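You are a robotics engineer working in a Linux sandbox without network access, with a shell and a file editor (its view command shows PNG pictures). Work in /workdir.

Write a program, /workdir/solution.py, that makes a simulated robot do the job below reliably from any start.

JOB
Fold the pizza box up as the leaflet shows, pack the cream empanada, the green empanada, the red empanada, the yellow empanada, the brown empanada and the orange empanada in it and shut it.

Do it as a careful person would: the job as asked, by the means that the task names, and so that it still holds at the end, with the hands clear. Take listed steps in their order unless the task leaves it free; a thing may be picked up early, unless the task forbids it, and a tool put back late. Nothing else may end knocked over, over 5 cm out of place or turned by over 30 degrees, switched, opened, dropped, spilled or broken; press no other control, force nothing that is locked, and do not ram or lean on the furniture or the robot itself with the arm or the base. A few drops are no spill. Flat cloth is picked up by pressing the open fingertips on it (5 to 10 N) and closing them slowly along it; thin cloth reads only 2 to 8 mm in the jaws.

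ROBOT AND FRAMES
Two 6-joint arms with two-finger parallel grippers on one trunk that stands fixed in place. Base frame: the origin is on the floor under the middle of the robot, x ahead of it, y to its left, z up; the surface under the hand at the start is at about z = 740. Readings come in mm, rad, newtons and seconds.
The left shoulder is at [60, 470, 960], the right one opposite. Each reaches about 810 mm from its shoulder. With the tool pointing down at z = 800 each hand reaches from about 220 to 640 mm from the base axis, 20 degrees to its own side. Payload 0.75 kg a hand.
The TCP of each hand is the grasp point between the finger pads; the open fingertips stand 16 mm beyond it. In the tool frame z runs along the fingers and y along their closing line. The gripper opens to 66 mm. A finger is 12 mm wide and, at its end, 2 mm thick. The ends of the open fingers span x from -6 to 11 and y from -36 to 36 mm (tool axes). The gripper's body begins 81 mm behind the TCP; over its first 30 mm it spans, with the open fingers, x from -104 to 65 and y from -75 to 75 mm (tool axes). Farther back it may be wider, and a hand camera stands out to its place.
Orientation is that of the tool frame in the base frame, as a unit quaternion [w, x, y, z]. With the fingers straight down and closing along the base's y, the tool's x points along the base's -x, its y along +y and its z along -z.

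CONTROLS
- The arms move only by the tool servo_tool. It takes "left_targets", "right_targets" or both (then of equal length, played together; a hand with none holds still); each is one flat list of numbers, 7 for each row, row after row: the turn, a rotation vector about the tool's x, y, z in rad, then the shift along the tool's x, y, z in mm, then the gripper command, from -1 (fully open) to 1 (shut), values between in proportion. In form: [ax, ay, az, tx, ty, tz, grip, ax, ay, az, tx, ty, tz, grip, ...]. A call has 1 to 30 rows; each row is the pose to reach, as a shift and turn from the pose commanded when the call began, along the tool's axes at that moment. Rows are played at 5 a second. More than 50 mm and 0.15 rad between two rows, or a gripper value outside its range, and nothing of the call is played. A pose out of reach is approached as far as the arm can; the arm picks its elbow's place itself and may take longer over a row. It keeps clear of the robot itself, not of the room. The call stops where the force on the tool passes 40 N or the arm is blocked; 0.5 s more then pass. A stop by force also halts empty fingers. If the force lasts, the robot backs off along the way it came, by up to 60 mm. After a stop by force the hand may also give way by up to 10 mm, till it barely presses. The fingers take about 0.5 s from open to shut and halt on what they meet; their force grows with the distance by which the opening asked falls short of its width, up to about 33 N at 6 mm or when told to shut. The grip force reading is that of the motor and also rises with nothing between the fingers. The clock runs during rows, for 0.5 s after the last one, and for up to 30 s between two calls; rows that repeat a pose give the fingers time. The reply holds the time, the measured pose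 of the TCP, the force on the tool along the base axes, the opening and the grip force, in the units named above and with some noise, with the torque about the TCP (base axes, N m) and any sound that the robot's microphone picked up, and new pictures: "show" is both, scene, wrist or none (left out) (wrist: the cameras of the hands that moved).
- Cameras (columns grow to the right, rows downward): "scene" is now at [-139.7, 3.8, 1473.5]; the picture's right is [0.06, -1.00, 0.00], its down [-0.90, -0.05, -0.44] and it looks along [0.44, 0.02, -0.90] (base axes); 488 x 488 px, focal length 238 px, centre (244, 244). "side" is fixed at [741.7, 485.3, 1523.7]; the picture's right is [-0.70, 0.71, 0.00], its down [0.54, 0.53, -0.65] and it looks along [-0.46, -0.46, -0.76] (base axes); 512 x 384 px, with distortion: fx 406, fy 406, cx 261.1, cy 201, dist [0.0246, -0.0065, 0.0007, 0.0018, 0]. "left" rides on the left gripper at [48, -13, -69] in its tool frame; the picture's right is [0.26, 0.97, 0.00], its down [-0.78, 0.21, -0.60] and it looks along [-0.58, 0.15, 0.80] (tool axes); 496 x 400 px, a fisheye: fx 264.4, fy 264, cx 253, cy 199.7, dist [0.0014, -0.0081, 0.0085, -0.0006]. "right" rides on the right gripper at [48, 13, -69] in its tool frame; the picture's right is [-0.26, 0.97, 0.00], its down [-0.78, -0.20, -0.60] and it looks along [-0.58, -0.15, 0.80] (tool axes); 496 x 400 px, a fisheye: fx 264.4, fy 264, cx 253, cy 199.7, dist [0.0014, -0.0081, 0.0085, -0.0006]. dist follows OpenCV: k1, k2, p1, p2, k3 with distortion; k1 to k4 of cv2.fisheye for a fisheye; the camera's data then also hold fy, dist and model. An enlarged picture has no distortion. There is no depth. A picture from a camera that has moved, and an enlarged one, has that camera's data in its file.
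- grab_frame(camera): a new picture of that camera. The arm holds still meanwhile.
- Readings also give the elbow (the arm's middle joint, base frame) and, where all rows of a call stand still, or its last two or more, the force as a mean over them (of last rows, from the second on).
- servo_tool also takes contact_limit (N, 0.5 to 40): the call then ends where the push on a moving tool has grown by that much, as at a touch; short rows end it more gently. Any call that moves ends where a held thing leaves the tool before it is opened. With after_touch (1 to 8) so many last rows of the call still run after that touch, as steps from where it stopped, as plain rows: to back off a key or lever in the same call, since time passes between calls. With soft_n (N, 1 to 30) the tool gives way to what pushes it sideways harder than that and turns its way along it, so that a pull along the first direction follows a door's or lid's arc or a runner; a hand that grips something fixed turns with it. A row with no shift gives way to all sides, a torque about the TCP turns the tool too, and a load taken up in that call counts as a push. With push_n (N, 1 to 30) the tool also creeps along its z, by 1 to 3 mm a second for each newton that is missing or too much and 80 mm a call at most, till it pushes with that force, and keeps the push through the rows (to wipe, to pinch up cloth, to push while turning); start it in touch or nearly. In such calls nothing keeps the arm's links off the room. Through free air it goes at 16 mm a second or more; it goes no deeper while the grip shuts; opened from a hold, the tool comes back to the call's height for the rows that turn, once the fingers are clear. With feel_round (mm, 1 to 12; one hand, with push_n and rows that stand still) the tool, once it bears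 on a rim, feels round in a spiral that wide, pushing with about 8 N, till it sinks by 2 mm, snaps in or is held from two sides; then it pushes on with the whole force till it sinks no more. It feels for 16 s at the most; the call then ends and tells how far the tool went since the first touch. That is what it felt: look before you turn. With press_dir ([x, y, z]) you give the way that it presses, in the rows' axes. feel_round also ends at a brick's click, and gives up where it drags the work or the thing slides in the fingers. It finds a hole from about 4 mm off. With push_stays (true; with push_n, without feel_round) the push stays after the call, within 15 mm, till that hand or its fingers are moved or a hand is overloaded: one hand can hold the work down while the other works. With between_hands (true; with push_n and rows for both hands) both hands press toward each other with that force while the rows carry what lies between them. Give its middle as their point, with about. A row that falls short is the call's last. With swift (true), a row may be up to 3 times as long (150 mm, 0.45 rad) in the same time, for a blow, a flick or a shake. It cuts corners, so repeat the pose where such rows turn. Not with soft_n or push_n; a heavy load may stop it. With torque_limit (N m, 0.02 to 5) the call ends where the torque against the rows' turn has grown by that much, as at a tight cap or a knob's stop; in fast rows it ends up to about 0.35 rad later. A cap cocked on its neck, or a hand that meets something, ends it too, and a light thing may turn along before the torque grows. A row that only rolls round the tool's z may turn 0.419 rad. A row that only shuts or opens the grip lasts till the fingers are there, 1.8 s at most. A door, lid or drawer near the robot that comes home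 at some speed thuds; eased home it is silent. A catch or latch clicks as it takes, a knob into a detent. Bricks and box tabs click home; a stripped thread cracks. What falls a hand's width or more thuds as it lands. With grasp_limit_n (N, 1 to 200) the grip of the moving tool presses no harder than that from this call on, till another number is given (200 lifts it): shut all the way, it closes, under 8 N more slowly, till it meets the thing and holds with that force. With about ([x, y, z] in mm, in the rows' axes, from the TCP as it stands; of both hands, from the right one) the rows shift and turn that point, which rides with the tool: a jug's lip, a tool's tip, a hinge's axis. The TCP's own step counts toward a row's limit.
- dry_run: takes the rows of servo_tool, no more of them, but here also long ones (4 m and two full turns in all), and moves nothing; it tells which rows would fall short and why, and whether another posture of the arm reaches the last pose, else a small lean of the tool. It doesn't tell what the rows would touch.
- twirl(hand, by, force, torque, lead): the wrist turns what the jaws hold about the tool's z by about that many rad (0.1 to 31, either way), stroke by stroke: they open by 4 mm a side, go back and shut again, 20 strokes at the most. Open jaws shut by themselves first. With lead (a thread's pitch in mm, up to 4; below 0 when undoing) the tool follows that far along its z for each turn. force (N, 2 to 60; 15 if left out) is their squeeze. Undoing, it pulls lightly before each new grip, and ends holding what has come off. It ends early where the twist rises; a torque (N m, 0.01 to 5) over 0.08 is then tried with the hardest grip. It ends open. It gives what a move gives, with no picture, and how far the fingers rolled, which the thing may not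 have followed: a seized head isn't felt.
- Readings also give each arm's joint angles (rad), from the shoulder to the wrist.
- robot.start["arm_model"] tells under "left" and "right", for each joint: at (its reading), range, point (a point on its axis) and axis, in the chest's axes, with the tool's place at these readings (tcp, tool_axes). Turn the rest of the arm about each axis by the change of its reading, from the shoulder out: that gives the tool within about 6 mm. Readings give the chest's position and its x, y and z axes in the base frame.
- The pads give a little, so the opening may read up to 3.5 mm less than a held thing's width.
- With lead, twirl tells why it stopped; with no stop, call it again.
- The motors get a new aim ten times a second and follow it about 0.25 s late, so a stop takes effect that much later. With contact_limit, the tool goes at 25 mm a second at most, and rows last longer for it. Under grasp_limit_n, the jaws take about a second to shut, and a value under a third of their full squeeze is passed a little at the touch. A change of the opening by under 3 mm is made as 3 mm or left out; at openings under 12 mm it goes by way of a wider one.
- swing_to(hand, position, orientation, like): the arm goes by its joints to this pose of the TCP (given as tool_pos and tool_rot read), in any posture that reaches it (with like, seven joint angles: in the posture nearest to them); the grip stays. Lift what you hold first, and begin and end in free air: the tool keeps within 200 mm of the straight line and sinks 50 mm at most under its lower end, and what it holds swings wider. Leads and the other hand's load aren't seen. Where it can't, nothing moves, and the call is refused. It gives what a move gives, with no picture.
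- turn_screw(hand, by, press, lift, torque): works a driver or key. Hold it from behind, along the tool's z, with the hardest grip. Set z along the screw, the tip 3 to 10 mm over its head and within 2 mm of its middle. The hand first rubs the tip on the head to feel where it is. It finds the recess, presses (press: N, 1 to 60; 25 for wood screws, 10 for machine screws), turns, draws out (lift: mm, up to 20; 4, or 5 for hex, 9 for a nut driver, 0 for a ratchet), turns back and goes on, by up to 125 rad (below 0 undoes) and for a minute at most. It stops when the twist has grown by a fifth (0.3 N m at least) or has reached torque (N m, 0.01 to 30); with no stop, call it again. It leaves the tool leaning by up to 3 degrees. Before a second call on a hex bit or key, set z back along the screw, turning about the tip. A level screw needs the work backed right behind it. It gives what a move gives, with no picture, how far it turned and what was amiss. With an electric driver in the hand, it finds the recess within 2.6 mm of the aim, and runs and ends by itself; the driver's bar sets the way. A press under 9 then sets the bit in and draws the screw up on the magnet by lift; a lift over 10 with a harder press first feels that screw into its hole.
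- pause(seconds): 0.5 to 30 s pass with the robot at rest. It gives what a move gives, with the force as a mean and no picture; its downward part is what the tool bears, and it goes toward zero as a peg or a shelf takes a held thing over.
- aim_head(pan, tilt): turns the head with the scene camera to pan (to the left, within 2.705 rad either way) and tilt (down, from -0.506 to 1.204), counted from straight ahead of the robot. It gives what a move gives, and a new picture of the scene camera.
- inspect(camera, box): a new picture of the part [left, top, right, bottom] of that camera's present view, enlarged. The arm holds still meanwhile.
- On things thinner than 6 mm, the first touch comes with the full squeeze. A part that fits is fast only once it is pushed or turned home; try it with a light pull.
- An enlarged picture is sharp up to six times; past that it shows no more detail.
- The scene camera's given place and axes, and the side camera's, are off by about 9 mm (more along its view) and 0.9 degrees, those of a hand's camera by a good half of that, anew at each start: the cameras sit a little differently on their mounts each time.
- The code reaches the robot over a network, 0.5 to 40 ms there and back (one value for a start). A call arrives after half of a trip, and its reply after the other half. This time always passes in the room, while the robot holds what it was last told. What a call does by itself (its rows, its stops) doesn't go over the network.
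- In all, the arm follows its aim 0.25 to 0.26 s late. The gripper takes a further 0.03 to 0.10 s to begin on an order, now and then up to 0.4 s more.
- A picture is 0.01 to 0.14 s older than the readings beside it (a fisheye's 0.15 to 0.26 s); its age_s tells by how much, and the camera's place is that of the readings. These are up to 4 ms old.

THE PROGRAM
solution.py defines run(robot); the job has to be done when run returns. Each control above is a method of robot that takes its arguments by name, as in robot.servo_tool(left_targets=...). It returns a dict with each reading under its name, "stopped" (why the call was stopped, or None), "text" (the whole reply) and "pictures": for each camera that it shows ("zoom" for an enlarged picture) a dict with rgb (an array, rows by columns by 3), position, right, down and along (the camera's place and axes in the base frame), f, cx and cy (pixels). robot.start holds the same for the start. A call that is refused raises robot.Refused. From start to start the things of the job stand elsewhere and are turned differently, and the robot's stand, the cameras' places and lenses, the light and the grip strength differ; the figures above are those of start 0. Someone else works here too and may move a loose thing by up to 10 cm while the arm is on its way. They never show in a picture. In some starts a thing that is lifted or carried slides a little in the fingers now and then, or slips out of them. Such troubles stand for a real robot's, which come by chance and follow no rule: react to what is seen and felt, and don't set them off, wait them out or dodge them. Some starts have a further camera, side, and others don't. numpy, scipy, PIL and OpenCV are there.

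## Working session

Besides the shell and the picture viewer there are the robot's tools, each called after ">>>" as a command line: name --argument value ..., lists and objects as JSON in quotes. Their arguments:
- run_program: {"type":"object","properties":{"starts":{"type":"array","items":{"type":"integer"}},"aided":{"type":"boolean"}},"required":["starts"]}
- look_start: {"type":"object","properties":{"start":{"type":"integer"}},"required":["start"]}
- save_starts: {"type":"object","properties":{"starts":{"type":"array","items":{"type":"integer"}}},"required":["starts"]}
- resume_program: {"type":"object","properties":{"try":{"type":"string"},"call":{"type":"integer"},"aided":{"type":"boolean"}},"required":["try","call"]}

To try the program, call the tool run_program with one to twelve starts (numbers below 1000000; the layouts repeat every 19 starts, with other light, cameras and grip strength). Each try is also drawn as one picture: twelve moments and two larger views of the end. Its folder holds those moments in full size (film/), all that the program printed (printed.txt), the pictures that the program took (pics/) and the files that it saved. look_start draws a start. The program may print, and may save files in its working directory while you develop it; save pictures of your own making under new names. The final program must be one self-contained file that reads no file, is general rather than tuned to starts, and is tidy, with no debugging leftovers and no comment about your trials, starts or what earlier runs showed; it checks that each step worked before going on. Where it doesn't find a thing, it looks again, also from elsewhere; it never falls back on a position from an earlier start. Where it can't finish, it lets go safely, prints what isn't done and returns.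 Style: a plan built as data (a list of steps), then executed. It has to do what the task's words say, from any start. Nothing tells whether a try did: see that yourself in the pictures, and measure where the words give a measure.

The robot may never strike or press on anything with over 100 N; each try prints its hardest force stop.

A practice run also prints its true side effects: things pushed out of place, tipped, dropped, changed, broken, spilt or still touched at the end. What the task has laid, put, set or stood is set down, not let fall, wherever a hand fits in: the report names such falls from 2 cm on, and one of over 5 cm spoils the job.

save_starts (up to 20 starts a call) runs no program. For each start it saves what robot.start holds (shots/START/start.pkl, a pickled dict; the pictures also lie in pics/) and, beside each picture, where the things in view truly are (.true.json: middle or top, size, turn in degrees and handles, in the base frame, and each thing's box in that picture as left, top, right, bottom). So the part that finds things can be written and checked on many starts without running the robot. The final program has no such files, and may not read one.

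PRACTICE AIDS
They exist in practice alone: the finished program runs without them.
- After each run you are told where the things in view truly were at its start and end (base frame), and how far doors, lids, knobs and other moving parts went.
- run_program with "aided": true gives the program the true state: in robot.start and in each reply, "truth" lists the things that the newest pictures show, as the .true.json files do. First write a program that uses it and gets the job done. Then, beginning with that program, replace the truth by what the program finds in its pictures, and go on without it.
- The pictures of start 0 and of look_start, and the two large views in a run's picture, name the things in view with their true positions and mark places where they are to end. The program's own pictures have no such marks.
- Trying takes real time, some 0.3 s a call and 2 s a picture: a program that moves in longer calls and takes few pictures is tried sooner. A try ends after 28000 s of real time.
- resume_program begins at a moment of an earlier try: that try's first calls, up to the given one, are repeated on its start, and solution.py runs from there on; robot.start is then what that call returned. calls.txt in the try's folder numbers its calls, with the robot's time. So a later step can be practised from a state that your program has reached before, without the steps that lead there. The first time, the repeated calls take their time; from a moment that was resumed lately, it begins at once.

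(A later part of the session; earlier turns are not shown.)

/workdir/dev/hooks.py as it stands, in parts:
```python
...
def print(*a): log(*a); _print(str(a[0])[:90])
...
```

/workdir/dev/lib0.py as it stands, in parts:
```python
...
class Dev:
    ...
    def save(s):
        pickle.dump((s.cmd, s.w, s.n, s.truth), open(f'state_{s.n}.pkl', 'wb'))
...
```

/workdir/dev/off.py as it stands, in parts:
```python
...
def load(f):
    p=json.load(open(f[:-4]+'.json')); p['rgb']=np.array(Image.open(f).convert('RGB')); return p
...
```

```bash
cd /workdir && cat src/e_lock.py src/f_pack.py
```

```text
# ---------------------------------------------------------------- rolling the front wall over

def on_panel(angles, name, v, z=-CARD):
    """Where a point of a panel's middle line gets to: how far out from the front crease and how high."""
    R, t = panel_frames(angles)[name]
    return (R @ vec(0, v, z) + t - FRONT)[1:]


class Helper:
    """The left hand at the front wall. Its places are counted outward and upward from the wall's crease."""

    def __init__(self, box):
        self.box, self.arm = box, box.rig.left
        self.site = box.site_for(self.arm).sub(FRONT)
        for self.lean in range(36, 60, 4):
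            if self.arm.ease([self.pose(-14, z, 0) for z in (25, 70)])[0] > .15:
                break
        self.site = box.sight(self.arm, (-40, 160), rx(-self.lean - 8) @ DOWN, high=140).sub(FRONT)

    def pose(self, out, z, w, push=0, press=0, tipped=0, lean=0):
        Q, hinge, R = rx(tipped), BACK - FRONT, ry(-20) @ rx(-max(lean, self.lean + tipped / 2)) @ DOWN
        return self.site.pose(hinge + Q @ (vec(-45, out, z) - hinge), R, w, 1, Q @ vec(0, -push, -press))

    def poke(self, out, z, press=0):
        """Shut fingers near the box's middle line."""
        return self.site.pose((-10, out, z), rx(-max(self.lean + 4, 45)) @ DOWN, 0, force=(0, 0, -press))

    def tip(self):
        return self.site.local(self.arm.now().tip(1))

    def stand_wall(self, out, push):
        self.arm.go(self.pose(70, 90, OPEN), self.pose(62, 28, OPEN), free=True)
        self.arm.go(self.pose(45, 26, OPEN), self.pose(out, 30, OPEN, push), step=5)

    def hold(self):
        """Pushes the wall nearly upright with the lower finger, then bears on its turned-over part with the upper."""
        upper = on_panel({**self.box.angles, 'front': 80, 'inner': self.box.angles['inner'] + 10}, 'inner', 196)
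        across = 10 - upper[0]
        out, w, z = 15, across / cosd(self.lean), max(upper[1] - across * sind(self.lean) / cosd(self.lean), 12)
        self.stand_wall(out, 5)
        for press in (0, 4, 7, 7):
            out += np.clip(5 + self.tip()[2] / 5 - self.tip()[1], -4, 6)
            self.arm.go(self.pose(out, z, w, 5 - press / 2, press), step=4, jaw_step=5, rows=2)

    def back_wall(self):
        """Lifts the upper finger and leaves the lower one behind the wall."""
        _, out, z = self.tip()
        self.arm.go(self.pose(out, z, OPEN, 2), rows=3)

    def over_ridge(self):
        self.arm.go(self.pose(30, 40, OPEN), self.pose(30, 80, 40), self.pose(-15, 62, 0, lean=46), free=True)
        self.arm.go(self.pose(-15, 46, 0, 1, 6, lean=46), step=5)

    def press_ridge(self, force):
        return self.arm.bear(self.pose(-15, min(self.tip()[2], 52), 0, force / 8, force, lean=46))

    def back_up(self):
        self.arm.go(self.poke(40, 90), self.poke(30, 30), self.poke(3, 30), free=True)

    def leave(self):
        now = self.arm.now()
        self.arm.go(*(Pose(now.p + self.site.axes @ by, now.R, now.w) for by in ((0, 4, 6), (0, 50, 35), (-20, 110, 120))), free=True)


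class Anchor:
    """The right hand's fingertips hold the blank down, the hand leaning away from the front wall."""

    def __init__(self, box, at):
        self.arm, self.at = box.rig.right, at
        self.site = box.sight(self.arm, at, DOWN)

    def pose(self, z, press=0):
        return self.site.pose((*self.at, z), rx(20) @ DOWN, 6, -1, (0, 0, -press))

    def press(self):
        self.arm.go(self.pose(80), self.pose(20), free=True)
        self.arm.bear(self.arm.touch(self.pose(8, 25)))

    def lift(self):
        self.arm.go(self.pose(0), self.pose(12), step=3)
        self.arm.go(self.pose(100), free=True)


class Roll:
    """The right hand rolls the front wall over the ears and squeezes it till its tabs click into the floor."""

    def __init__(self, box):
        self.rig, self.arm = box.rig, box.rig.right
        self.site = box.sight(self.arm, (60, -20), DOWN, high=130).sub(FRONT)

    def pose(self, out, z, w, press=0, pull=0, lean=0, jaw=None):
        return self.site.pose((62, out, z), rx(lean) @ DOWN, w, -1, (0, pull, -press), jaw=jaw)

    def tip(self):
        return self.site.local(self.arm.now().tip(-1))

    def free_ears(self):
        """Lifts the inner wall off the ears, so that they spring back against the front wall."""
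        self.arm.go(self.pose(-40, 75, 46), self.pose(-75, 90, OPEN, lean=42), self.pose(-70, 27, OPEN, lean=42), free=True)
        self.arm.go(*(self.pose(*at, OPEN, lean=42) for at in ((-36, 27), (-30, 50), (-22, 72), (-70, 85))), step=6, free=True)

    def turn_down(self, helper):
        arm = self.arm
        arm.go(self.pose(-70, 100, 46), self.pose(-30, 84, 46), free=True)
        arm.go(self.pose(-32, 52, 46, 8, 3), step=4)
        helper.back_wall()
        for press, pull in ((14, 5), (20, 7), (27, 10), (27, 3), (27, 12), (27, 0), (27, 12), (27, 5)):
            z = min(self.tip()[2], 60)
            if z < 40:
                return True
            arm.go(self.pose(3 - np.sqrt(35 ** 2 - (55 - z) ** 2), z - 2, 44, press, pull), rows=4)
        return self.tip()[2] < 40

    def straddle(self):
        self.arm.go(self.pose(-30, 84, 46), self.pose(-30, 25, 46), step=15, free=True)

    def pinch(self):
        self.arm.go(*(self.pose(3 - max(jaw, 9), 17, max(jaw, 9), jaw=jaw) for jaw in (32, 22, 12, 0)), rows=3)
        self.rig.call('pause', seconds=1.5)

    def seat(self):
        """Rolls the pinch inward, which draws the inner wall down."""
        _, out, z = self.tip()
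        self.arm.go(*(self.pose(out, z - lean / 3, 9, lean=lean, jaw=0) for lean in (6, 12, 3)), rows=3)

    def ease(self, w):
        _, out, z = self.site.local(self.arm.now().tip())
        self.arm.go(self.pose(out - w / 2 - 1, z, w), rows=4)

    def let_go(self):
        self.ease(16)
        self.ease(34)
        self.arm.go(self.pose(self.tip()[1], 70, 34), self.pose(-70, 130, OPEN), free=True)


def roll_over(box):
    rig = box.rig
    if box.angles['front'] < 80:
        rig.clicks, anchor = 0, Anchor(box, (-35, 0))
        anchor.press()
        helper = Helper(box)
        helper.hold()
        anchor.lift()
        box.doubts.update({'front': (40, 100), 'top': (0, 40), 'inner': (40, 120), 'far front ear': (60, 120), 'near front ear': (60, 120)})
        roll = Roll(box)
        box.doubts.update(front=(40, 96), top=(0, 90), inner=(50, 120))
        if not roll.turn_down(helper):
            roll.free_ears()
            if not roll.turn_down(helper):
                raise Stuck('the front wall does not roll over the ears')
    else:
        helper, roll = Helper(box), Roll(box)
        roll.straddle()
    roll.pinch()
    helper.over_ridge()
    for move in (lambda: helper.press_ridge(36), lambda: roll.ease(14), roll.pinch, roll.seat) * 2 + (lambda: helper.press_ridge(36),):
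        if rig.clicks < 2:
            move()
    roll.let_go()
    helper.leave()
    box.angles.update({name: 90 for name in PANELS if name in ('top', 'inner') or 'front' in name or 'side' in name})
    box.doubts = {'front': (40, 92)}
    box.sight(rig.right, (0, 0), DOWN)
    if box.angles['front'] < 80 or not rig.clicks:
        box.doubts.update({'far side': (70, 90), 'near side': (70, 90), 'front': (40, 92), 'top': (30, 90), 'inner': (50, 120)})
        raise Stuck('the front wall has not locked')
    rig.left.park()


# ---------------------------------------------------------------- the back wall and the lid

def tip_tray(box):
    """Starts the back crease: the right hand holds the back wall down, the left swings the tray up and back."""
    anchor = Anchor(box, (0, -140))
    anchor.press()
    helper = Helper(box)
    box.doubts.update(back=(0, 40))
    helper.stand_wall(2, 8)
    tipped = [helper.pose(0, 32, OPEN, 10, tipped=angle) for angle in range(0, 60, 6)]
    while len(tipped) > 6 and helper.arm.ease(tipped)[0] < .08:
        tipped.pop()
    helper.arm.go(*tipped[1:], *tipped[:3:-1], helper.pose(0, 32, OPEN, 3, tipped=20), step=10)
    anchor.lift()
    helper.arm.go(*(helper.pose(0, 32, OPEN, tipped=angle) for angle in (14, 7, 0)), helper.pose(40, 35, OPEN), step=6, free=True)
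    helper.leave()
    box.sight(box.rig.right, (0, -200), DOWN)
    if box.angles['back'] < 10:
        raise Stuck('the back crease has not given')


class Lid:
    """The right hand at the lid."""

    # back wall, lid, how far along the lid the fingertip bears, the hand's lean
    RISE = ((30, 0, 175, 62), (55, 0, 165, 62))

    def __init__(self, box, at, lean):
        self.box, self.arm = box, box.rig.right
        self.site = box.sight(self.arm, at, rx(lean) @ DOWN, high=max(170, box.rig.overhead - TABLE - 40))

    def grasp(self, back, w, off=0):
        angles = self.box.angles
        R, t = panel_frames({'back': back, 'lid': angles['lid'], 'flap': min(angles['flap'], 120 - back)})['flap']
        return self.site.pose(R @ vec(0, -372 - off, -CARD / 2) + t, R @ rx(90) @ DOWN, w, jaw=0 if w == CARD else w)

    def pose(self, back, lid, along, lean, w=0, off=0):
        out, z = on_panel({'back': back, 'lid': lid}, 'lid', -155 - along, -CARD - off)
        return self.site.pose(FRONT + (0, out, max(z, 6)), rx(lean) @ DOWN, w, 1)

    def work_crease(self):
        """Takes the lid by its flap, swings it up about the back crease and lays it down again."""
        arm, back = self.arm, self.box.angles['back']
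        arm.go(self.grasp(back, 36, 60), self.grasp(back, 32, 4), free=True)
        arm.go(self.grasp(back, CARD), rows=4)
        arm.go(*(self.grasp(angle, CARD) for angle in np.linspace(back, 80, 9)), step=14)
        arm.go(*(self.grasp(angle, CARD) for angle in np.linspace(70, 26, 5)), step=20)
        arm.go(self.grasp(26, 24), self.grasp(26, 24, 70), rows=3, free=True)

    def get_under(self):
        beside = self.pose(16, 0, 290, 55, off=30)
        self.arm.go(Pose((*beside.p[:2], self.arm.goal.p[2]), beside.R, 0), beside, self.pose(16, 0, 178, 60, off=34),
                    turn_step=7, free=True)

    def stand(self):
        """Pushes the back wall upright and the lid on over it, and lets them come back as far as they will."""
        self.arm.go(*(self.pose(*to) for to in (*self.RISE, (90, 0, 150, 58), (90, 20, 150, 55), (90, 38, 150, 50))), step=14)
        self.arm.go(*(self.pose(*to) for to in ((80, 20, 150, 58), (55, 10, 165, 62), (28, 0, 175, 62))), step=14)
        beside = self.pose(28, 0, 290, 55)
        self.arm.go(beside, beside.moved(Z * 130), free=True)


def raise_back(box):
    helper, lid = Helper(box), Lid(box, (0, -330), 25)
    helper.back_up()
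    if box.angles['back'] < 24:
        lid.work_crease()
    box.doubts.update(back=(0, 70), lid=(-4, 50))
    lid.get_under()
    lid.stand()
    helper.leave()
    box.search()
    box.doubts = {}
    if box.angles['back'] + box.angles['lid'] < 26:
        raise Stuck('the back wall does not stay up')


def shut(box):
    """The right hand brings the lid down and holds it by its rear edge; the left one tucks the flap in and presses it home."""
    left, right = box.rig.arms
    helper, lid = Helper(box), Lid(box, (0, -60), 20)

    def gap():
        box.doubts = {'back': (76, 92), 'lid': (40, 100), 'flap': (36, 100)}
        sketch = box.track(vec(0, 0, 40), 200)
        if not sketch:
            raise Stuck('the box is not where it was')
        box.measure(sketch, keep_doubts=True)
        return 180 - box.angles['back'] - box.angles['lid']

    def at_flap(opening, flap, along=27):
        return on_panel({'back': back, 'lid': 180 - back - opening, 'flap': flap}, 'flap', -358 - along)
    helper.back_up()
    try:
        lid.get_under()
        right.go(*(lid.pose(*to) for to in (*lid.RISE, (70, 20, 150, 58), (85, 30, 125, 50, 15), (90, 45, 85, 35, 45))), step=14)
        right.go(*(lid.pose(*to) for to in ((90, 45, 50, 28, OPEN), (90, 60, 44, 30, OPEN), (90, 63, 48, 34, 58))), step=5)
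        hold, opening = right.goal, gap()
        for _ in range(4):
            if not 17 < opening < 21.5:
                hold = hold.moved(-Z * np.clip(.75 * (opening - 19), -6, 8))
                right.go(hold, rows=3)
                opening = gap()
        back, flap, helper.site = box.angles['back'], box.angles['flap'], box.site_for(left).sub(FRONT)
        ahead = at_flap(opening, flap) + (25, 5)
        left.go(helper.poke(60, 35), helper.poke(60, ahead[1]), helper.poke(*ahead), free=True)
        left.go(*(helper.poke(*at_flap(*to)) for to in ((opening, flap), (opening, 80), (opening - 1, 112))), step=4)
        for lower, along in ((15, 27), (11, 24), (7, 14)):
            right.go(hold.moved(-Z * .8 * (opening - lower)), rows=2)
            left.go(helper.poke(*at_flap(lower, 112, along)), step=4)
        left.go(helper.poke(*helper.tip()[1:] + (25, 6)), step=3)
        right.go(hold.moved(-Z * (opening + 1)), step=2)
        left.go(helper.poke(20, 110), helper.poke(-30, 100), free=True)
        left.go(helper.poke(-30, 51), helper.poke(-30, 51, 10), step=5)
        left.go(helper.poke(-30, 60), step=3)
        right.go(*(hold.moved(lid.site.axes @ by) for by in ((0, -8, -10), (0, -20, 30))), step=3)
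        right.go(hold.moved(lid.site.axes @ (0, -120, 130)), free=True)
        helper.leave()
        opening = gap()
    finally:
        box.doubts = {'back': (20, 92), 'lid': (0, 100), 'flap': (36, 100)}
    if opening > 3:
        raise Stuck('the lid does not stay shut')


# ---------------------------------------------------------------- packing

SLOTS = dict(zip(COLOURS, [vec(u, v, 0) for u, v in ((51, -44), (-51, -44), (0, -44), (51, 40), (0, 40), (-51, 40))]))
HAND_OVER = SLOTS['orange']
SOFT_GRIP, CARRY = 5, 70
# the hand's lean along the empanada, its cant across it and its skew, the plainest first
HOLDS = sorted(itertools.product((0, 10, 20, 30, 42), (0, 7, -7), (0, 14, -14)), key=lambda hold: np.abs(hold) @ (1, 1.5, .9))


def find(box, colour):
    """Where an empanada lies and the way of its straight edge, as the scene camera shows it."""
    for arm in box.rig.arms:
        arm.park()
    if not box.empanadas:
        whole = box.head.whole()
        middle = np.median([spot(whole, name, vec(470, 100), 250)[1] for name in COLOURS], 0)
        view = box.head.zoom(middle, 220)
        box.empanadas = {name: spot(view, name, middle, 150)[1] for name in COLOURS}
    near = box.empanadas[colour]
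    for within, least in ((24, .28), (130, .33), (300, .33)):
        score, place, way = spot(box.head.zoom(near, max(within + 60, 200)), colour, near, within)
        log('find', colour, within, '%.2f' % score, place, way, nearest(place))  # DEV
        if score > least:
            box.empanadas[colour] = place
            return place, way
    raise Stuck(f'the {colour} empanada is not to be seen')


def plan_carry(box, place, way, slot, turned=90):
    """The hand, its posture and its turns at the empanada and at the slot that make the easiest carry; None if there is none."""
    for least, (lean, cant, skew) in itertools.product((.14, .06), HOLDS):
        choices = []
        for arm, flip, flop in itertools.product(box.rig.arms, (0, 180), (0, 180)):
            at_slot = rz(turned + flop) @ rx(cant) @ ry(-min(lean, 30)) @ DOWN
            start = ROOM.pose(place, rz(way + flip + skew) @ rx(cant) @ ry(-lean) @ DOWN, OPEN)
            end = box.site.pose(slot, at_slot, OPEN)
            if start.clears_platform() and end.clears_platform():
                ease, posture = arm.ease([start, *(start.blend(end, t).moved(Z * CARRY) for t in (0, .33, .67, 1)), end])
                choices.append((min(ease, .4 - norm(logr(start.R.T @ end.R)) / 50), arm, posture, start.R, at_slot, slot))
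        if choices and max(map(first, choices)) > least:
            return max(choices, key=first)[1:]
    return None


def plan_relay(box, place, way):
    """A carry to the free place on the sheet that is nearest to the right arm, and turned for that arm's longest reach."""
    shoulder = box.site.local(box.rig.right.points[0])
    slot = min((box.site.local(at) * (1, 1, 0) + Z for at in [place, *box.vacant]), key=lambda at: norm(at - shoulder))
    return plan_carry(box, place, way, slot, bearing(slot - shoulder))


def carry(box, colour, way, arm, posture, at_pick, in_box, slot):
    place, site = box.empanadas[colour], Site(arm.error[:3], tilt=expr(arm.error[3:]))
    arm.travel(site.pose(place + Z * 110, at_pick, OPEN), posture)
    site.tilt = expr(arm.likely_error()[3:])
    arm.go(site.pose(place + Z * 50, at_pick, OPEN), free=True)
    view, tip = arm.view(), arm.now().tip()
    view.R, view.p = site.tilt.T @ view.R, site.local(tip + (view.p - tip) @ site.tilt)
    score, place, seen = spot(view, colour, place, 26)
    log('near', colour, arm.name, '%.2f' % score, place, seen, nearest(place), 'lean %.0f' % np.degrees(np.arccos(-at_pick[2, 2])), slot)  # DEV
    if score < .28 or abs(sind(seen - way)) > .4:
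        raise Stuck(f'the {colour} empanada is not where it was')
    R = rz(wrap(2 * (seen - way)) / 4) @ at_pick
    arm.go(site.pose(place + Z * 22, R, 62), site.pose(place + Z * 4, R, 62), step=12, free=True)
    rest = arm.touch(site.pose(place, R, 62), 15).moved(Z * 3)
    grasp = Pose(rest.p, rest.R, 36, jaw=0)
    arm.go(rest, rows=2)
    arm.go(grasp, grasp, rows=5, jaw_step=OPEN, grasp_limit_n=SOFT_GRIP)
    log('   grasp', site.local(arm.now().tip()), 'w%.1f g%.1f' % (arm.now().w, arm.grip()))  # DEV
    site = box.site_for(arm)
    if (arm.now().w < 20 or arm.go(grasp.moved(Z * CARRY), step=14, carrying=True)
            or arm.go(site.pose(slot + Z * CARRY, in_box, 36, jaw=0), step=24, free=True, carrying=True) or arm.now().w < 20):
        raise Stuck(f'the {colour} empanada has slipped')
    if not box.look(arm, (8, 8, 3, 1, 1, 1), .4) and box.track(spread=(50, 50, .5, .2, .2, 6)):
        arm.go(box.site_for(arm).pose(slot + Z * CARRY, in_box, 36, jaw=0), step=24, free=True)
        box.look(arm, (8, 8, 3, 1, 1, 1), .4)
    site = box.site_for(arm)
    arm.go(*(site.pose(slot + Z * z, in_box, 36, jaw=0) for z in (CARRY - 15, 25)), step=14, free=True)
    arm.go(site.pose(slot + Z * 5, in_box, 36, jaw=0), step=7)
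    log('   set', site.local(arm.now().tip()), 'w%.1f g%.1f' % (arm.now().w, arm.grip()), arm.force())  # DEV
    w = arm.now().w + 11
    box.empanadas[colour] = box.site.world(slot + Z * 7)
    arm.go(*(site.pose(slot + Z * z, in_box, w) for z in (5, 30, 110)), rows=3, free=True)


def pack(box, colour):
    """Carries an empanada to its slot, by way of the last slot where no one hand reaches both it and its own."""
    for _ in range(4):
        place, way = find(box, colour)
        box.search()
        if norm((box.site.local(place) - SLOTS[colour])[:2]) < 16:
            return
        plan = plan_carry(box, place, way, SLOTS[colour]) or plan_carry(box, place, way, HAND_OVER) or plan_relay(box, place, way)
        if not plan:
            raise Stuck(f'the {colour} empanada is out of reach')
        carry(box, colour, way, *plan)
        box.vacant += [place] * bool(box.site.local(place)[1] > FRONT[1])
    raise Stuck(f'the {colour} empanada does not stay in its place')
```

```bash
cd /workdir && cat dev/hooks.py dev/u1.py dev/u2.py dev/m.py dev/ed.py dev/mk.sh; ls runs | tail -50; ls start0/pics
```

```text
# ---- development hooks
import pickle, os, time, sys, traceback
np.set_printoptions(precision=1, suppress=True, linewidth=220)
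TRUE = {'far side': 'left side', 'near side': 'right side', 'far wing': 'left lid wing', 'near wing': 'right lid wing', 'flap': 'lid flap', 'front': 'front wall', 'top': 'wall top', 'inner': 'inner wall', 'back': 'back wall', 'lid': 'lid',
        'far front ear': 'left front ear', 'near front ear': 'right front ear', 'far back ear': 'left back ear', 'near back ear': 'right back ear'}
LOG, T0, TRACE, FALLBACK, LIMIT, RIG, BOX, TROUBLES = open('log.txt', 'w'), time.time(), (), False, 5000, None, None, []
_print = print
def log(*a):
    if a[0] == 'TROUBLE': TROUBLES.append('%s:%s' % (STEP, str(a[1])[:40]))
    _print(RIG and RIG.n, *a, file=LOG, flush=True)
def print(*a): log(*a); _print(str(a[0])[:90])
class Enough(BaseException): pass
def short(k): return ''.join(w[0] for w in k.split()) if ' ' in k else k
_init, _call = Rig.__init__, Rig.call
def _note(s, r):
    s.n += 1
    if s.n:
        for l in r['text'].split('\n'):
            if not l.startswith(('time:', 'left_', 'right_', 'chest', 'head pan', 'right joints allow', 'left joints allow', 'stops so far', 'a new picture')) and 'right_tool_pos' in r and l.strip(): log('   !', l[:150])
    for t in r.get('truth') or []: s.truth[t['name']] = dict(t, n=s.n)
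    if r.get('truth'): s.things = r['truth']
    for k, p in (r.get('pictures') or {}).items(): p['file'] = '%03d_%s' % (s.n, k); s.n and _print(p['file'], file=open('pics.txt', 'a'))
    return r
def _rig_init(s, robot):
    global RIG
    if 'arm_model' not in robot.start: robot.start['arm_model'] = pickle.load(open('/workdir/shots/0/start.pkl', 'rb'))['arm_model']
    RIG = s; s.n = -1; s.truth = {}; s.things = []; _note(s, robot.start); _init(s, robot)
Rig.__init__ = _rig_init
def _timed_call(s, tool, **k):
    if time.time() - T0 > LIMIT: raise Enough('time')
    try: return _note(s, _call(s, tool, **k))
    except s.robot.Refused as e: s.n += 1; log('   ! refused', tool, str(e)[:200]); raise
Rig.call = _timed_call
def truesite():
    b = RIG.truth['pizza box']; return Site(vec(*b['centre'][:2], 743), rz(b['yaw'] - 180))
def trueangle(name, age=3):
    t = RIG.truth.get('pizza box ' + TRUE[name])
    if t and t['n'] >= RIG.n - age: return t['now']
    t = RIG.truth.get('pizza box lid')
    if name == 'back' and t and t['n'] >= RIG.n - age:
        c = truesite().local(vec(*t['centre'])) - FRONT
        return min(np.arange(-4, 100, 1.), key=lambda b: norm(on_panel({'back': b, 'lid': t['now']}, 'lid', -256.5, -1.5) - c[1:]))
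def brief(keys=TRUE, age=3):
    b = RIG.truth.get('pizza box')
    if b is None: return ''
    out = '[%d %d %d t%d%s]' % (*b['centre'][:2], b['yaw'] % 360 - 180, b['tilt'], '' if b['n'] >= RIG.n - age else "'")
    for k in keys:
        a, t = trueangle(k, age), RIG.truth.get('pizza box ' + TRUE[k])
        if a is not None and abs(a) > 2: out += ' %s=%.0f' % (short(k), a)
        elif a is None and t and abs(t['now']) > 2: out += " %s=%.0f'" % (short(k), t['now'])
    return out
def nearest(p):
    es = [t for t in RIG.things if t['name'] == 'empanada']
    if not es: return ''
    t = min(es, key=lambda t: norm(vec(*t['centre']) - p)); return 'true-%s yaw %.0f tilt %.0f' % (vec(*t['centre']) - p, t['yaw'] % 360, t['tilt'])
def _rec(k): return (k.view.camera['file'], k.view.p, k.view.R, k.c, k.B, k.angles)
_fit, _measure, _track, _look, _go, _arrange = Box.fit, Box.measure, Box.track, Box.look, Arm.go, arrange
RECS = open('recs.pkl', 'wb')
def fit(s, view, c, B, pivot, spread, count=1200):
    k = s.lastfit = _fit(s, view, c, B, pivot, spread, count)
    pickle.dump(('fit', RIG.n, _rec(k), (c, B, pivot, spread, count), dict(s.angles), dict(s.doubts), RIG.truth.get('pizza box'), {n: trueangle(n) for n in TRUE if n != 'back'}), RECS); return k
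def measure(s, *ks, **o):
    d = dict(s.doubts); _measure(s, *ks, **o); T = {n: trueangle(n) for n in d}
    if d:
        pickle.dump(('measure', RIG.n, [_rec(k) for k in ks], d, T, dict(s.angles)), RECS); RECS.flush()
        log('   measure', *['%s %.0f/%s' % (short(n), s.angles[n], '?' if T[n] is None else '%.0f%s' % (T[n], ' BAD' * int(abs(T[n] - s.angles[n]) > 7 and n not in ('top', 'inner')))) for n in d])
    for n in d:
        if FALLBACK and T[n] is not None and abs(T[n] - s.angles[n]) > 7 and n not in ('top', 'inner'): s.angles[n] = T[n]
def track(s, *a, **k):
    r = _track(s, *a, **k); e = ''
    if RIG.truth.get('pizza box', {}).get('n') == RIG.n: e = '%s %.1f' % ((s.site.origin - truesite().origin)[:2], bearing((truesite().axes.T @ s.site.axes)[:, 0]))
    log('   track %.2f' % s.lastfit.match(), 'WEAK' * (not r), np.round(s.site.origin[:2]), '%.0f' % bearing(s.site.axes[:, 0]), 'err', e); return r
def look(s, arm, *a, **k):
    r = _look(s, arm, *a, **k); log('   look', arm.name, '%.2f' % s.lastfit.match(), 'WEAK' * (not r), arm.error[:3], np.degrees(arm.error[3:])); return r
def go(s, *a, **k):
    r = _go(s, *a, **k); f = sys._getframe(1); name = f.f_code.co_name
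    if any(t in STEP for t in TRACE) and ARRANGED and name not in ('travel', 'touch'):
        RIG.call('inspect', camera='scene', box=TRACEBOX); site = BOX.site_for(s).sub(FRONT)
        keys = ('front', 'top', 'inner', 'far front ear', 'near front ear', 'far side', 'near side') if 'roll' in STEP else ('top', 'back', 'lid', 'flap', 'far wing', 'near wing')
        log('      >', name, s.name[0], np.round(site.local(s.now().tip(1 if s.name == 'left' or 'roll' not in STEP else -1))), 'w%.0f g%.0f F%s' % (s.now().w, s.grip(), np.round(s.force())), brief(keys, 0), 'STOP' * bool(r))
    return r
def arrange(box, needs):
    global ARRANGED
    ARRANGED = False; _arrange(box, needs); ARRANGED = True; _box(box)
    here = vec(*box.site.origin[:2], bearing(box.site.axes[:, 0]))[None]; log('arranged', here[0], 'strain %.1f crowd %.1f' % (strain(box, here, needs[0])[0], crowding(box, here)[0]))
def _box(box):
    global TRACEBOX
    u = View(box.head.picture, box.head.shift, box.head.Q).pixels(box.site.world((0, 70, 30) if 'roll' in STEP else (0, -60, 60))); h = 42 if 'roll' in STEP else 70; TRACEBOX = [int(v) for v in (*u - h, *u + h)]
Box.fit, Box.measure, Box.track, Box.look, Arm.go = fit, measure, track, look, go
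def _plain(v):
    if isinstance(v, (Pose, Site, Table)): return ('#', type(v).__name__, {k: _plain(x) for k, x in vars(v).items()})
    if isinstance(v, (list, tuple)): return type(v)(_plain(x) for x in v)
    if isinstance(v, dict): return {k: _plain(x) for k, x in v.items()}
    return v
def _back(v):
    if isinstance(v, tuple) and len(v) == 3 and isinstance(v[0], str) and v[0] == '#':
        o = object.__new__(globals()[v[1]]); vars(o).update(_back(v[2])); return o
    if isinstance(v, (list, tuple)): return type(v)(_back(x) for x in v)
    if isinstance(v, dict): return {k: _back(x) for k, x in v.items()}
    return v
STEP, ARRANGED, RESUME, TRACEBOX = '', True, None, None
def begin(box, step, attempt):
    global STEP, BOX, ARRANGED
    STEP, BOX, ARRANGED = step.name, box, True; _box(box)
    pickle.dump([_plain({k: v for k, v in vars(o).items() if k not in ('rig', 'head', 'lastfit', 'robot', 'arms', 'left', 'right', 'last')}) for o in (RIG, RIG.left, RIG.right, box, box.head)], open(f'state_{RIG.n}.pkl', 'wb'))
    log('STEP', step.name, attempt or '', 'sim %.0f real %.0f' % (RIG.last['time'], time.time() - T0), brief(age=9999))
_box_init = Box.__init__
def _box_start(s, rig):
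    if not RESUME: return _box_init(s, rig)
    s.rig, s.head = rig, object.__new__(Head); s.head.rig = rig
    for o, p in zip((rig, rig.left, rig.right, s, s.head), pickle.load(open('/workdir/runs/%s/state_%d.pkl' % RESUME, 'rb'))): vars(o).update(_back(p))
Box.__init__ = _box_start
def finish(box):
    box.head.zoom(box.site.world((0, -30, 30)), 200); log('END sim %.0f real %.0f' % (RIG.last['time'], time.time() - T0), brief())
def only(*keys): PLAN[:] = [s for k in keys for s in PLAN if k in s.name]
def between(a, b=None):
    names = [s.name for s in PLAN]; i = lambda k: next(j for j, n in enumerate(names) if k in n); PLAN[:] = PLAN[i(a):b and i(b) + 1]
def setup(robot): pass
_run = run
def run(robot):
    setup(robot)
    try: _run(robot)
    except Enough as e: log('ENOUGH', e); _print('enough at', STEP)
    except Exception: log(traceback.format_exc()); _print('CRASH', traceback.format_exc()[-70:].strip())
    _print(len(TROUBLES), 'troubles')
FALLBACK=True; LIMIT=2700; TRACE=('roll','back wall','shut')
FALLBACK=True; LIMIT=420; only('find','far side')
_g2=Arm.go
def go2(s,*a,**k):
    r=_go(s,*a,**k); f=sys._getframe(1)
    if f.f_code.co_name in ('stroke','rehearse'):
        fl=f.f_locals['self']; RIG.call('grab_frame',camera='right'); t=truesite().sub((*fl.place,0),fl.way); n=s.now(); e=s.error[:3]+BOX.site.origin-fl.seen
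        log('     >',f.f_code.co_name[0],'lean %.1f'%fl.lean(),'in',(t.local(n.tip(fl.inner)-e))[::2],'w%.1f/%.1f g%.0f F'%(n.w,s.goal.jaw,s.grip()),np.round(s.force()@t.axes),'M%.2f'%(np.array(s.read('moment'))@t.axes[:,1]),'A',trueangle(fl.name))
    return r
Arm.go=go2
_fs=Flap.sight
def fs(s):
    r=_fs(s); s.seen=truesite().origin; return r
Flap.sight=fs
#!/usr/bin/env python3
"""m.py RUN [cols] name name ... -> tmp/m.png montage"""
import sys,glob,os,numpy as np
from PIL import Image,ImageDraw
a=sys.argv[1:]
run=sorted(glob.glob(f'/workdir/runs/{a[0]}*'))[-1] if a[0]!='last' else sorted(glob.glob('/workdir/runs/*'))[-1]
cols=int(a[1]); S=int(a[2]); fs=[]
allp=sorted(glob.glob(f'{run}/pics/*.png'),key=lambda f:int(os.path.basename(f).split('_')[0]))
mine=dict(zip([f for f in allp if not os.path.basename(f).startswith('000')],open(run+'/pics.txt').read().split())) if os.path.exists(run+'/pics.txt') else {}
for n in a[3:]:
    if mine and n.replace('-','').isdigit(): lo,hi=int(n.split('-')[0]),int(n.split('-')[-1]); fs+=[f for f in mine if lo<=int(mine[f].split('_')[0])<=hi]; continue
    if ':' in n:
        k,lo,hi=n.split(':'); fs+=[f for f in allp if k in os.path.basename(f)][int(lo) if lo else None:int(hi) if hi else None]; continue
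    fs+=sorted(glob.glob(f'{run}/pics/{n}*.png')) or sorted(glob.glob(f'{run}/{n}'))
rows=(len(fs)+cols-1)//cols
M=Image.new('RGB',(cols*S,rows*S))
for i,f in enumerate(fs):
    im=Image.open(f).convert('RGB'); k=S/max(im.size); im=im.resize((int(im.width*k),int(im.height*k)),Image.LANCZOS)
    ImageDraw.Draw(im).text((3,3),mine.get(f,os.path.basename(f)[:-4]),fill=(255,0,255))
    M.paste(im,((i%cols)*S,(i//cols)*S))
M.save('/workdir/tmp/m.png'); print(run,len(fs))
def sub(f,a,b,n=1):
    f='/workdir/'+f; s=open(f).read(); assert s.count(a)>=1,(f,a); open(f,'w').write(s.replace(a,b) if n==0 else s.replace(a,b,n))
def between(f,a,b,new):
    f='/workdir/'+f; s=open(f).read(); i=s.index(a); j=s.index(b,i) if b else len(s); open(f,'w').write(s[:i]+new+s[j:])
A,B,C,D,E,F,G,H='src/a_arm.py','src/b_see.py','src/c_box.py','src/d_fold.py','src/e_lock.py','src/f_pack.py','src/g_plan.py','dev/hooks.py'
#!/bin/sh
cd /workdir; cat src/[a-y]_*.py dev/hooks.py "$@" > solution.py; python3 -m py_compile solution.py
092_start4
093_start4
094_start4
095_start4
096_start4
097_start4
098_start4
099_start4
100_start4
101_start4
102_start4
103_start4
104_start4
105_start4
106_start4
107_start4
108_start4
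109_start4
110_start19
110_start20
110_start21
110_start22
110_start23
110_start24
110_start25
110_start26
110_start27
110_start28
111_start29
111_start30
111_start32
111_start33
111_start37
112_start19
112_start21
112_start23
113_start19
113_start20
113_start21
113_start22
113_start23
113_start25
113_start27
113_start29
113_start31
113_start32
114_start19
114_start22
114_start25
114_start32
000_left.json
000_left.png
000_right.json
000_right.png
000_scene.json
000_scene.png
000_side.json
000_side.png
```

View /workdir/start0/pics/000_side.png

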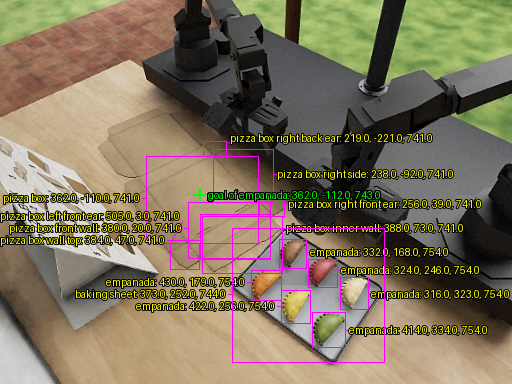

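```bash
cd /workdir && python3 -c "import mujoco" 2>&1 | tail -1; ls shots; python3 - <<'E'
import json,glob,numpy as np
for s in range(19):
    T={}
    for f in glob.glob(f'shots/{s}/pics/*.true.json'):
        d=json.load(open(f)); d=d if isinstance(d,list) else d.get('things',d)
        for t in d: T[t['name']]=t
    o=[]
    for n,t in T.items():
        if 'empanada' in n or n.startswith('pizza box '): continue
        c=t.get('centre') or t.get('top'); o.append('%s(%d,%d y%d)'%(n[:12],c[0],c[1],t.get('yaw',0)%360))
    print(s,*o)
E
grep -v track runs/114_start19/log.txt | head -70
```

```text
0
1
10
11
12
13
14
15
16
17
18
2
3
4
5
6
7
8
9
0 pizza box(362,-110 y172) baking sheet(373,252 y186)
1 pizza box(412,-269 y144) baking sheet(438,183 y72)
2 pizza box(468,-434 y183) baking sheet(428,116 y292) right succul(535,485 y270)
3 pizza box(418,-178 y189) baking sheet(588,238 y198)
4 pizza box(359,-200 y179) baking sheet(508,236 y265)
5 pizza box(477,-319 y142) baking sheet(488,174 y213)
6 pizza box(322,-353 y208) baking sheet(430,124 y42)
7 pizza box(482,-236 y200) baking sheet(461,148 y215)
8 pizza box(410,-341 y173) baking sheet(425,-19 y196)
9 pizza box(360,-299 y209) baking sheet(428,218 y96) right succul(535,635 y270)
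10 pizza box(332,-224 y157)
11 pizza box(366,-150 y178) baking sheet(511,191 y42)
12 pizza box(453,-266 y166) baking sheet(519,96 y348)
13 pizza box(342,-364 y163) baking sheet(507,66 y172)
14 pizza box(379,-256 y167) baking sheet(394,46 y197)
15 pizza box(461,-187 y173) baking sheet(503,151 y249)
16 pizza box(378,-296 y151)
17 pizza box(407,-245 y175)
18 pizza box(383,-314 y170) baking sheet(434,89 y130)
2 STEP find the blank  sim 1 real 2 [362 -110 -8 t0]
12    look right 0.59  [ 1.4 -1.9 -0.5] [-3.1  0.5 -0.7]
15 STEP raise the far side  sim 19 real 27 [362 -110 -8 t0]
20    look right 0.60  [ 1.2 -1.3  0.6] [-3.1  0.  -0.7]
28 arranged [ 340.3 -125.2   -8. ] strain 0.0 crowd 0.0
33    look right 0.57  [-0.2  2.1  1.2] [-4.   1.2 -0.6]
36    look right 0.40  [-1.4  2.2  1.3] [-3.8  1.1 -0.7]
40      > r lean 21.3 in [-14.4  -1.6] w64.2/66.0 g0 F [ 0.  1. 14.] M0.28 A 0.0
42      > r lean 14.0 in [-16.6  -2.3] w64.8/66.0 g0 F [-1. -0. 17.] M0.44 A 0.0
44      > r lean 7.2 in [-18.1  -2.3] w65.1/66.0 g0 F [-0. -1. 16.] M0.48 A 0.0
46      > r lean 3.0 in [-18.9  -2.4] w65.2/66.0 g0 F [-1.  0. 15.] M0.40 A 0.0
48      > r lean -0.5 in [-19.2  -2.2] w65.5/66.0 g0 F [-3. -2. 17.] M-0.48 A -0.0
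50      > r lean -3.2 in [-18.6   0.9] w65.0/66.0 g0 F [-6. -5. 21.] M-0.67 A -0.1
52      > s lean 0.6 in [-19.   -2.4] w64.6/63.0 g0 F [ 7.  5. 15.] M0.45 A -0.0
54      > s lean -0.1 in [-19.2  -2.4] w56.5/56.0 g0 F [ 9.  3. 15.] M0.35 A 0.0
56      > s lean 2.2 in [-18.5  -2.3] w48.4/49.4 g0 F [ 6.  4. 23.] M0.58 A -0.0
61    look right 0.49  [-0.6  0.4 -0.1] [-3.3  1.2 -0.7]
61    measure fs 1/0
61 far side L-0.1 d11 l-0.1 w-2.5 g0 |3 w-8 g0 F6,23 => 1
64    look right 0.39  [-2.3  1.6  0.9] [-3.7  1.1 -0.7]
68      > r lean 21.0 in [-12.9  -1.6] w64.3/66.0 g0 F [-1. -2. 18.] M0.37 A 0.1
70      > r lean 14.3 in [-15.1  -2.1] w64.8/66.0 g0 F [-1. -0. 17.] M0.40 A 0.1
72      > r lean 7.4 in [-16.3  -2.1] w65.1/66.0 g0 F [ 1.  1. 17.] M0.39 A 0.1
74      > r lean 3.2 in [-16.8  -1.9] w65.2/66.0 g0 F [ 0.  0. 15.] M0.40 A 0.1
76      > r lean -0.5 in [-16.9  -1.8] w65.7/66.0 g0 F [-2. -2. 17.] M-0.34 A -0.0
78      > r lean -2.8 in [-16.8   1. ] w65.4/66.0 g0 F [-5. -3. 20.] M-0.64 A -0.1
80      > s lean 0.6 in [-17.1  -2. ] w61.9/63.0 g0 F [ 6.  2. 14.] M0.34 A 0.0
82      > s lean 0.2 in [-16.9  -1.8] w56.4/56.0 g0 F [ 8.  3. 14.] M0.34 A 0.0
84      > s lean 2.4 in [-16.9  -1.9] w47.9/49.3 g0 F [ 9.  3. 23.] M0.53 A 0.0
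89    look right 0.54  [-0.9 -0.7 -0.4] [-3.1  1.2 -0.8]
89    measure fs 0/0
89 far side L-0.0 d11 l0.2 w-2.6 g0 |3 w-8 g0 F9,23 => 0
92    look right 0.40  [-2.4  1.2  0.8] [-3.5  1.3 -0.8]
96      > r lean 21.0 in [-16.1  -1.6] w64.6/66.0 g0 F [ 0.  1. 15.] M0.33 A 0.1
98      > r lean 14.4 in [-17.9  -1.9] w64.8/66.0 g0 F [ 1.  1. 14.] M0.29 A 0.1
100      > r lean 7.3 in [-19.  -2.] w65.4/66.0 g0 F [-0. -1. 17.] M0.49 A 0.1
102      > r lean 3.4 in [-19.5  -1.8] w65.4/66.0 g0 F [ 0.  1. 15.] M0.36 A 0.1
104      > r lean -0.3 in [-20.   -1.8] w65.5/66.0 g0 F [ 0. -0. 14.] M-0.26 A -0.0
106      > r lean -2.8 in [-19.8   1.3] w65.4/66.0 g0 F [-5. -3. 19.] M-0.60 A -0.0
108      > s lean 0.6 in [-19.9  -1.6] w61.9/63.0 g0 F [ 7.  4. 13.] M0.31 A 0.0
110      > s lean 0.4 in [-20.2  -1.5] w56.9/56.0 g0 F [ 8.  3. 14.] M0.28 A 0.0
112      > s lean 2.4 in [-19.8  -1.6] w48.6/49.8 g0 F [ 7.  4. 22.] M0.55 A 0.0
117    look right 0.51  [-0.7  0.3 -0.6] [-3.4  1.2 -0.7]
117    measure fs 1/0
117 far side L0.1 d11 l0.4 w-2.1 g0 |3 w-8 g0 F7,22 => 1
120    look right 0.38  [-2.4  1.4  0.8] [-3.5  1.2 -0.8]
124      > r lean 21.0 in [-15.8  -1.6] w64.3/66.0 g0 F [ 1.  2. 12.] M0.17 A 0.1
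126      > r lean 14.0 in [-17.1  -2. ] w65.0/66.0 g0 F [ 0.  1. 13.] M0.30 A 0.1
128      > r lean 7.2 in [-18.1  -1.9] w65.2/66.0 g0 F [-0.  1. 15.] M0.38 A 0.1
130      > r lean 3.5 in [-18.7  -1.9] w65.2/66.0 g0 F [ 0.  1. 15.] M0.34 A 0.1
132      > r lean -0.4 in [-18.9  -1.7] w65.5/66.0 g0 F [-1. -1. 16.] M-0.30 A -0.0
134      > r lean -2.8 in [-19.    1.2] w65.5/66.0 g0 F [-4. -3. 19.] M-0.62 A -0.1
136      > s lean 0.7 in [-19.6  -1.7] w61.8/63.0 g0 F [ 6.  4. 13.] M0.34 A 0.0
138      > s lean 0.1 in [-19.7  -1.6] w54.4/56.0 g0 F [ 6.  1. 15.] M0.26 A 0.0
140      > s lean 2.2 in [-18.5  -1.7] w45.8/47.3 g0 F [ 9.  1. 26.] M0.60 A 0.0
145    look right 0.52  [-0.3  0.9 -0.8] [-3.2  1.4 -0.7]
145    measure fs 1/0
145 far side L0.1 d11 l0.0 w-4.6 g0 |3 w-8 g0 F9,26 => 1
148    look right 0.39  [-2.5  1.3  0.6] [-3.5  1.1 -0.8]
152      > r lean 21.2 in [-15.1  -1.4] w64.2/66.0 g0 F [ 2.  2. 13.] M0.18 A 0.1
154      > r lean 14.2 in [-17.1  -1.6] w64.6/66.0 g0 F [ 1.  1. 13.] M0.29 A 0.1
156      > r lean 7.2 in [-18.4  -1.7] w65.0/66.0 g0 F [ 1.  0. 16.] M0.35 A 0.1
158      > r lean 3.3 in [-18.7  -1.7] w65.2/66.0 g0 F [ 1. -1. 15.] M0.43 A 0.1
160      > r lean -0.4 in [-19.1  -1.4] w65.5/66.0 g0 F [-1. -0. 16.] M-0.28 A -0.0
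162      > r lean -3.1 in [-18.7   1.8] w65.4/66.0 g0 F [-5. -4. 20.] M-0.63 A -0.1
164      > s lean 0.4 in [-19.6  -1.6] w62.1/63.0 g0 F [ 5.  2. 16.] M0.41 A -0.0
166      > s lean 0.5 in [-20.   -1.6] w56.9/56.0 g0 F [ 9.  4. 15.] M0.38 A 0.0
168      > s lean 2.7 in [-19.8  -1.5] w48.3/49.8 g0 F [ 9.  3. 22.] M0.52 A 0.0
173    look right 0.54  [-0.5 -0.8 -0.5] [-3.   1.3 -0.9]
173    measure fs 1/0
```

```bash
cd /workdir && python3 - <<'E'
import glob,json,numpy as np,cv2
from PIL import Image,ImageDraw
M=Image.new('RGB',(5*390,4*210))
for s in range(19):
    im=np.array(Image.open(f'shots/{s}/pics/000_scene.png').convert('RGB')); c=json.load(open(f'shots/{s}/pics/000_scene.json'))
    p=np.array(c['position']);R=np.array([c['right'],c['down'],c['along']]).T
    xs=np.linspace(800,100,210); ys=np.linspace(500,-800,390)
    P=np.stack(np.meshgrid(xs,ys,[742],indexing='ij'),-1)[:,:,0]
    q=(P-p)@R; uv=np.stack([c['cx']+c['f']*q[...,0]/q[...,2],c['cy']+c['f']*q[...,1]/q[...,2]],-1).astype(np.float32)
    o=Image.fromarray(cv2.remap(im,uv,None,cv2.INTER_CUBIC)); d=ImageDraw.Draw(o); d.text((3,3),str(s),fill=(255,0,255))
    for x in (200,300,400,500,600): y=(800-x)*.3; d.line([(0,y),(8,y)],fill=(255,0,0))
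    M.paste(o,((s%5)*390,(s//5)*210))
M.save('tmp/m.png')
E
```

```text
(no output)
```

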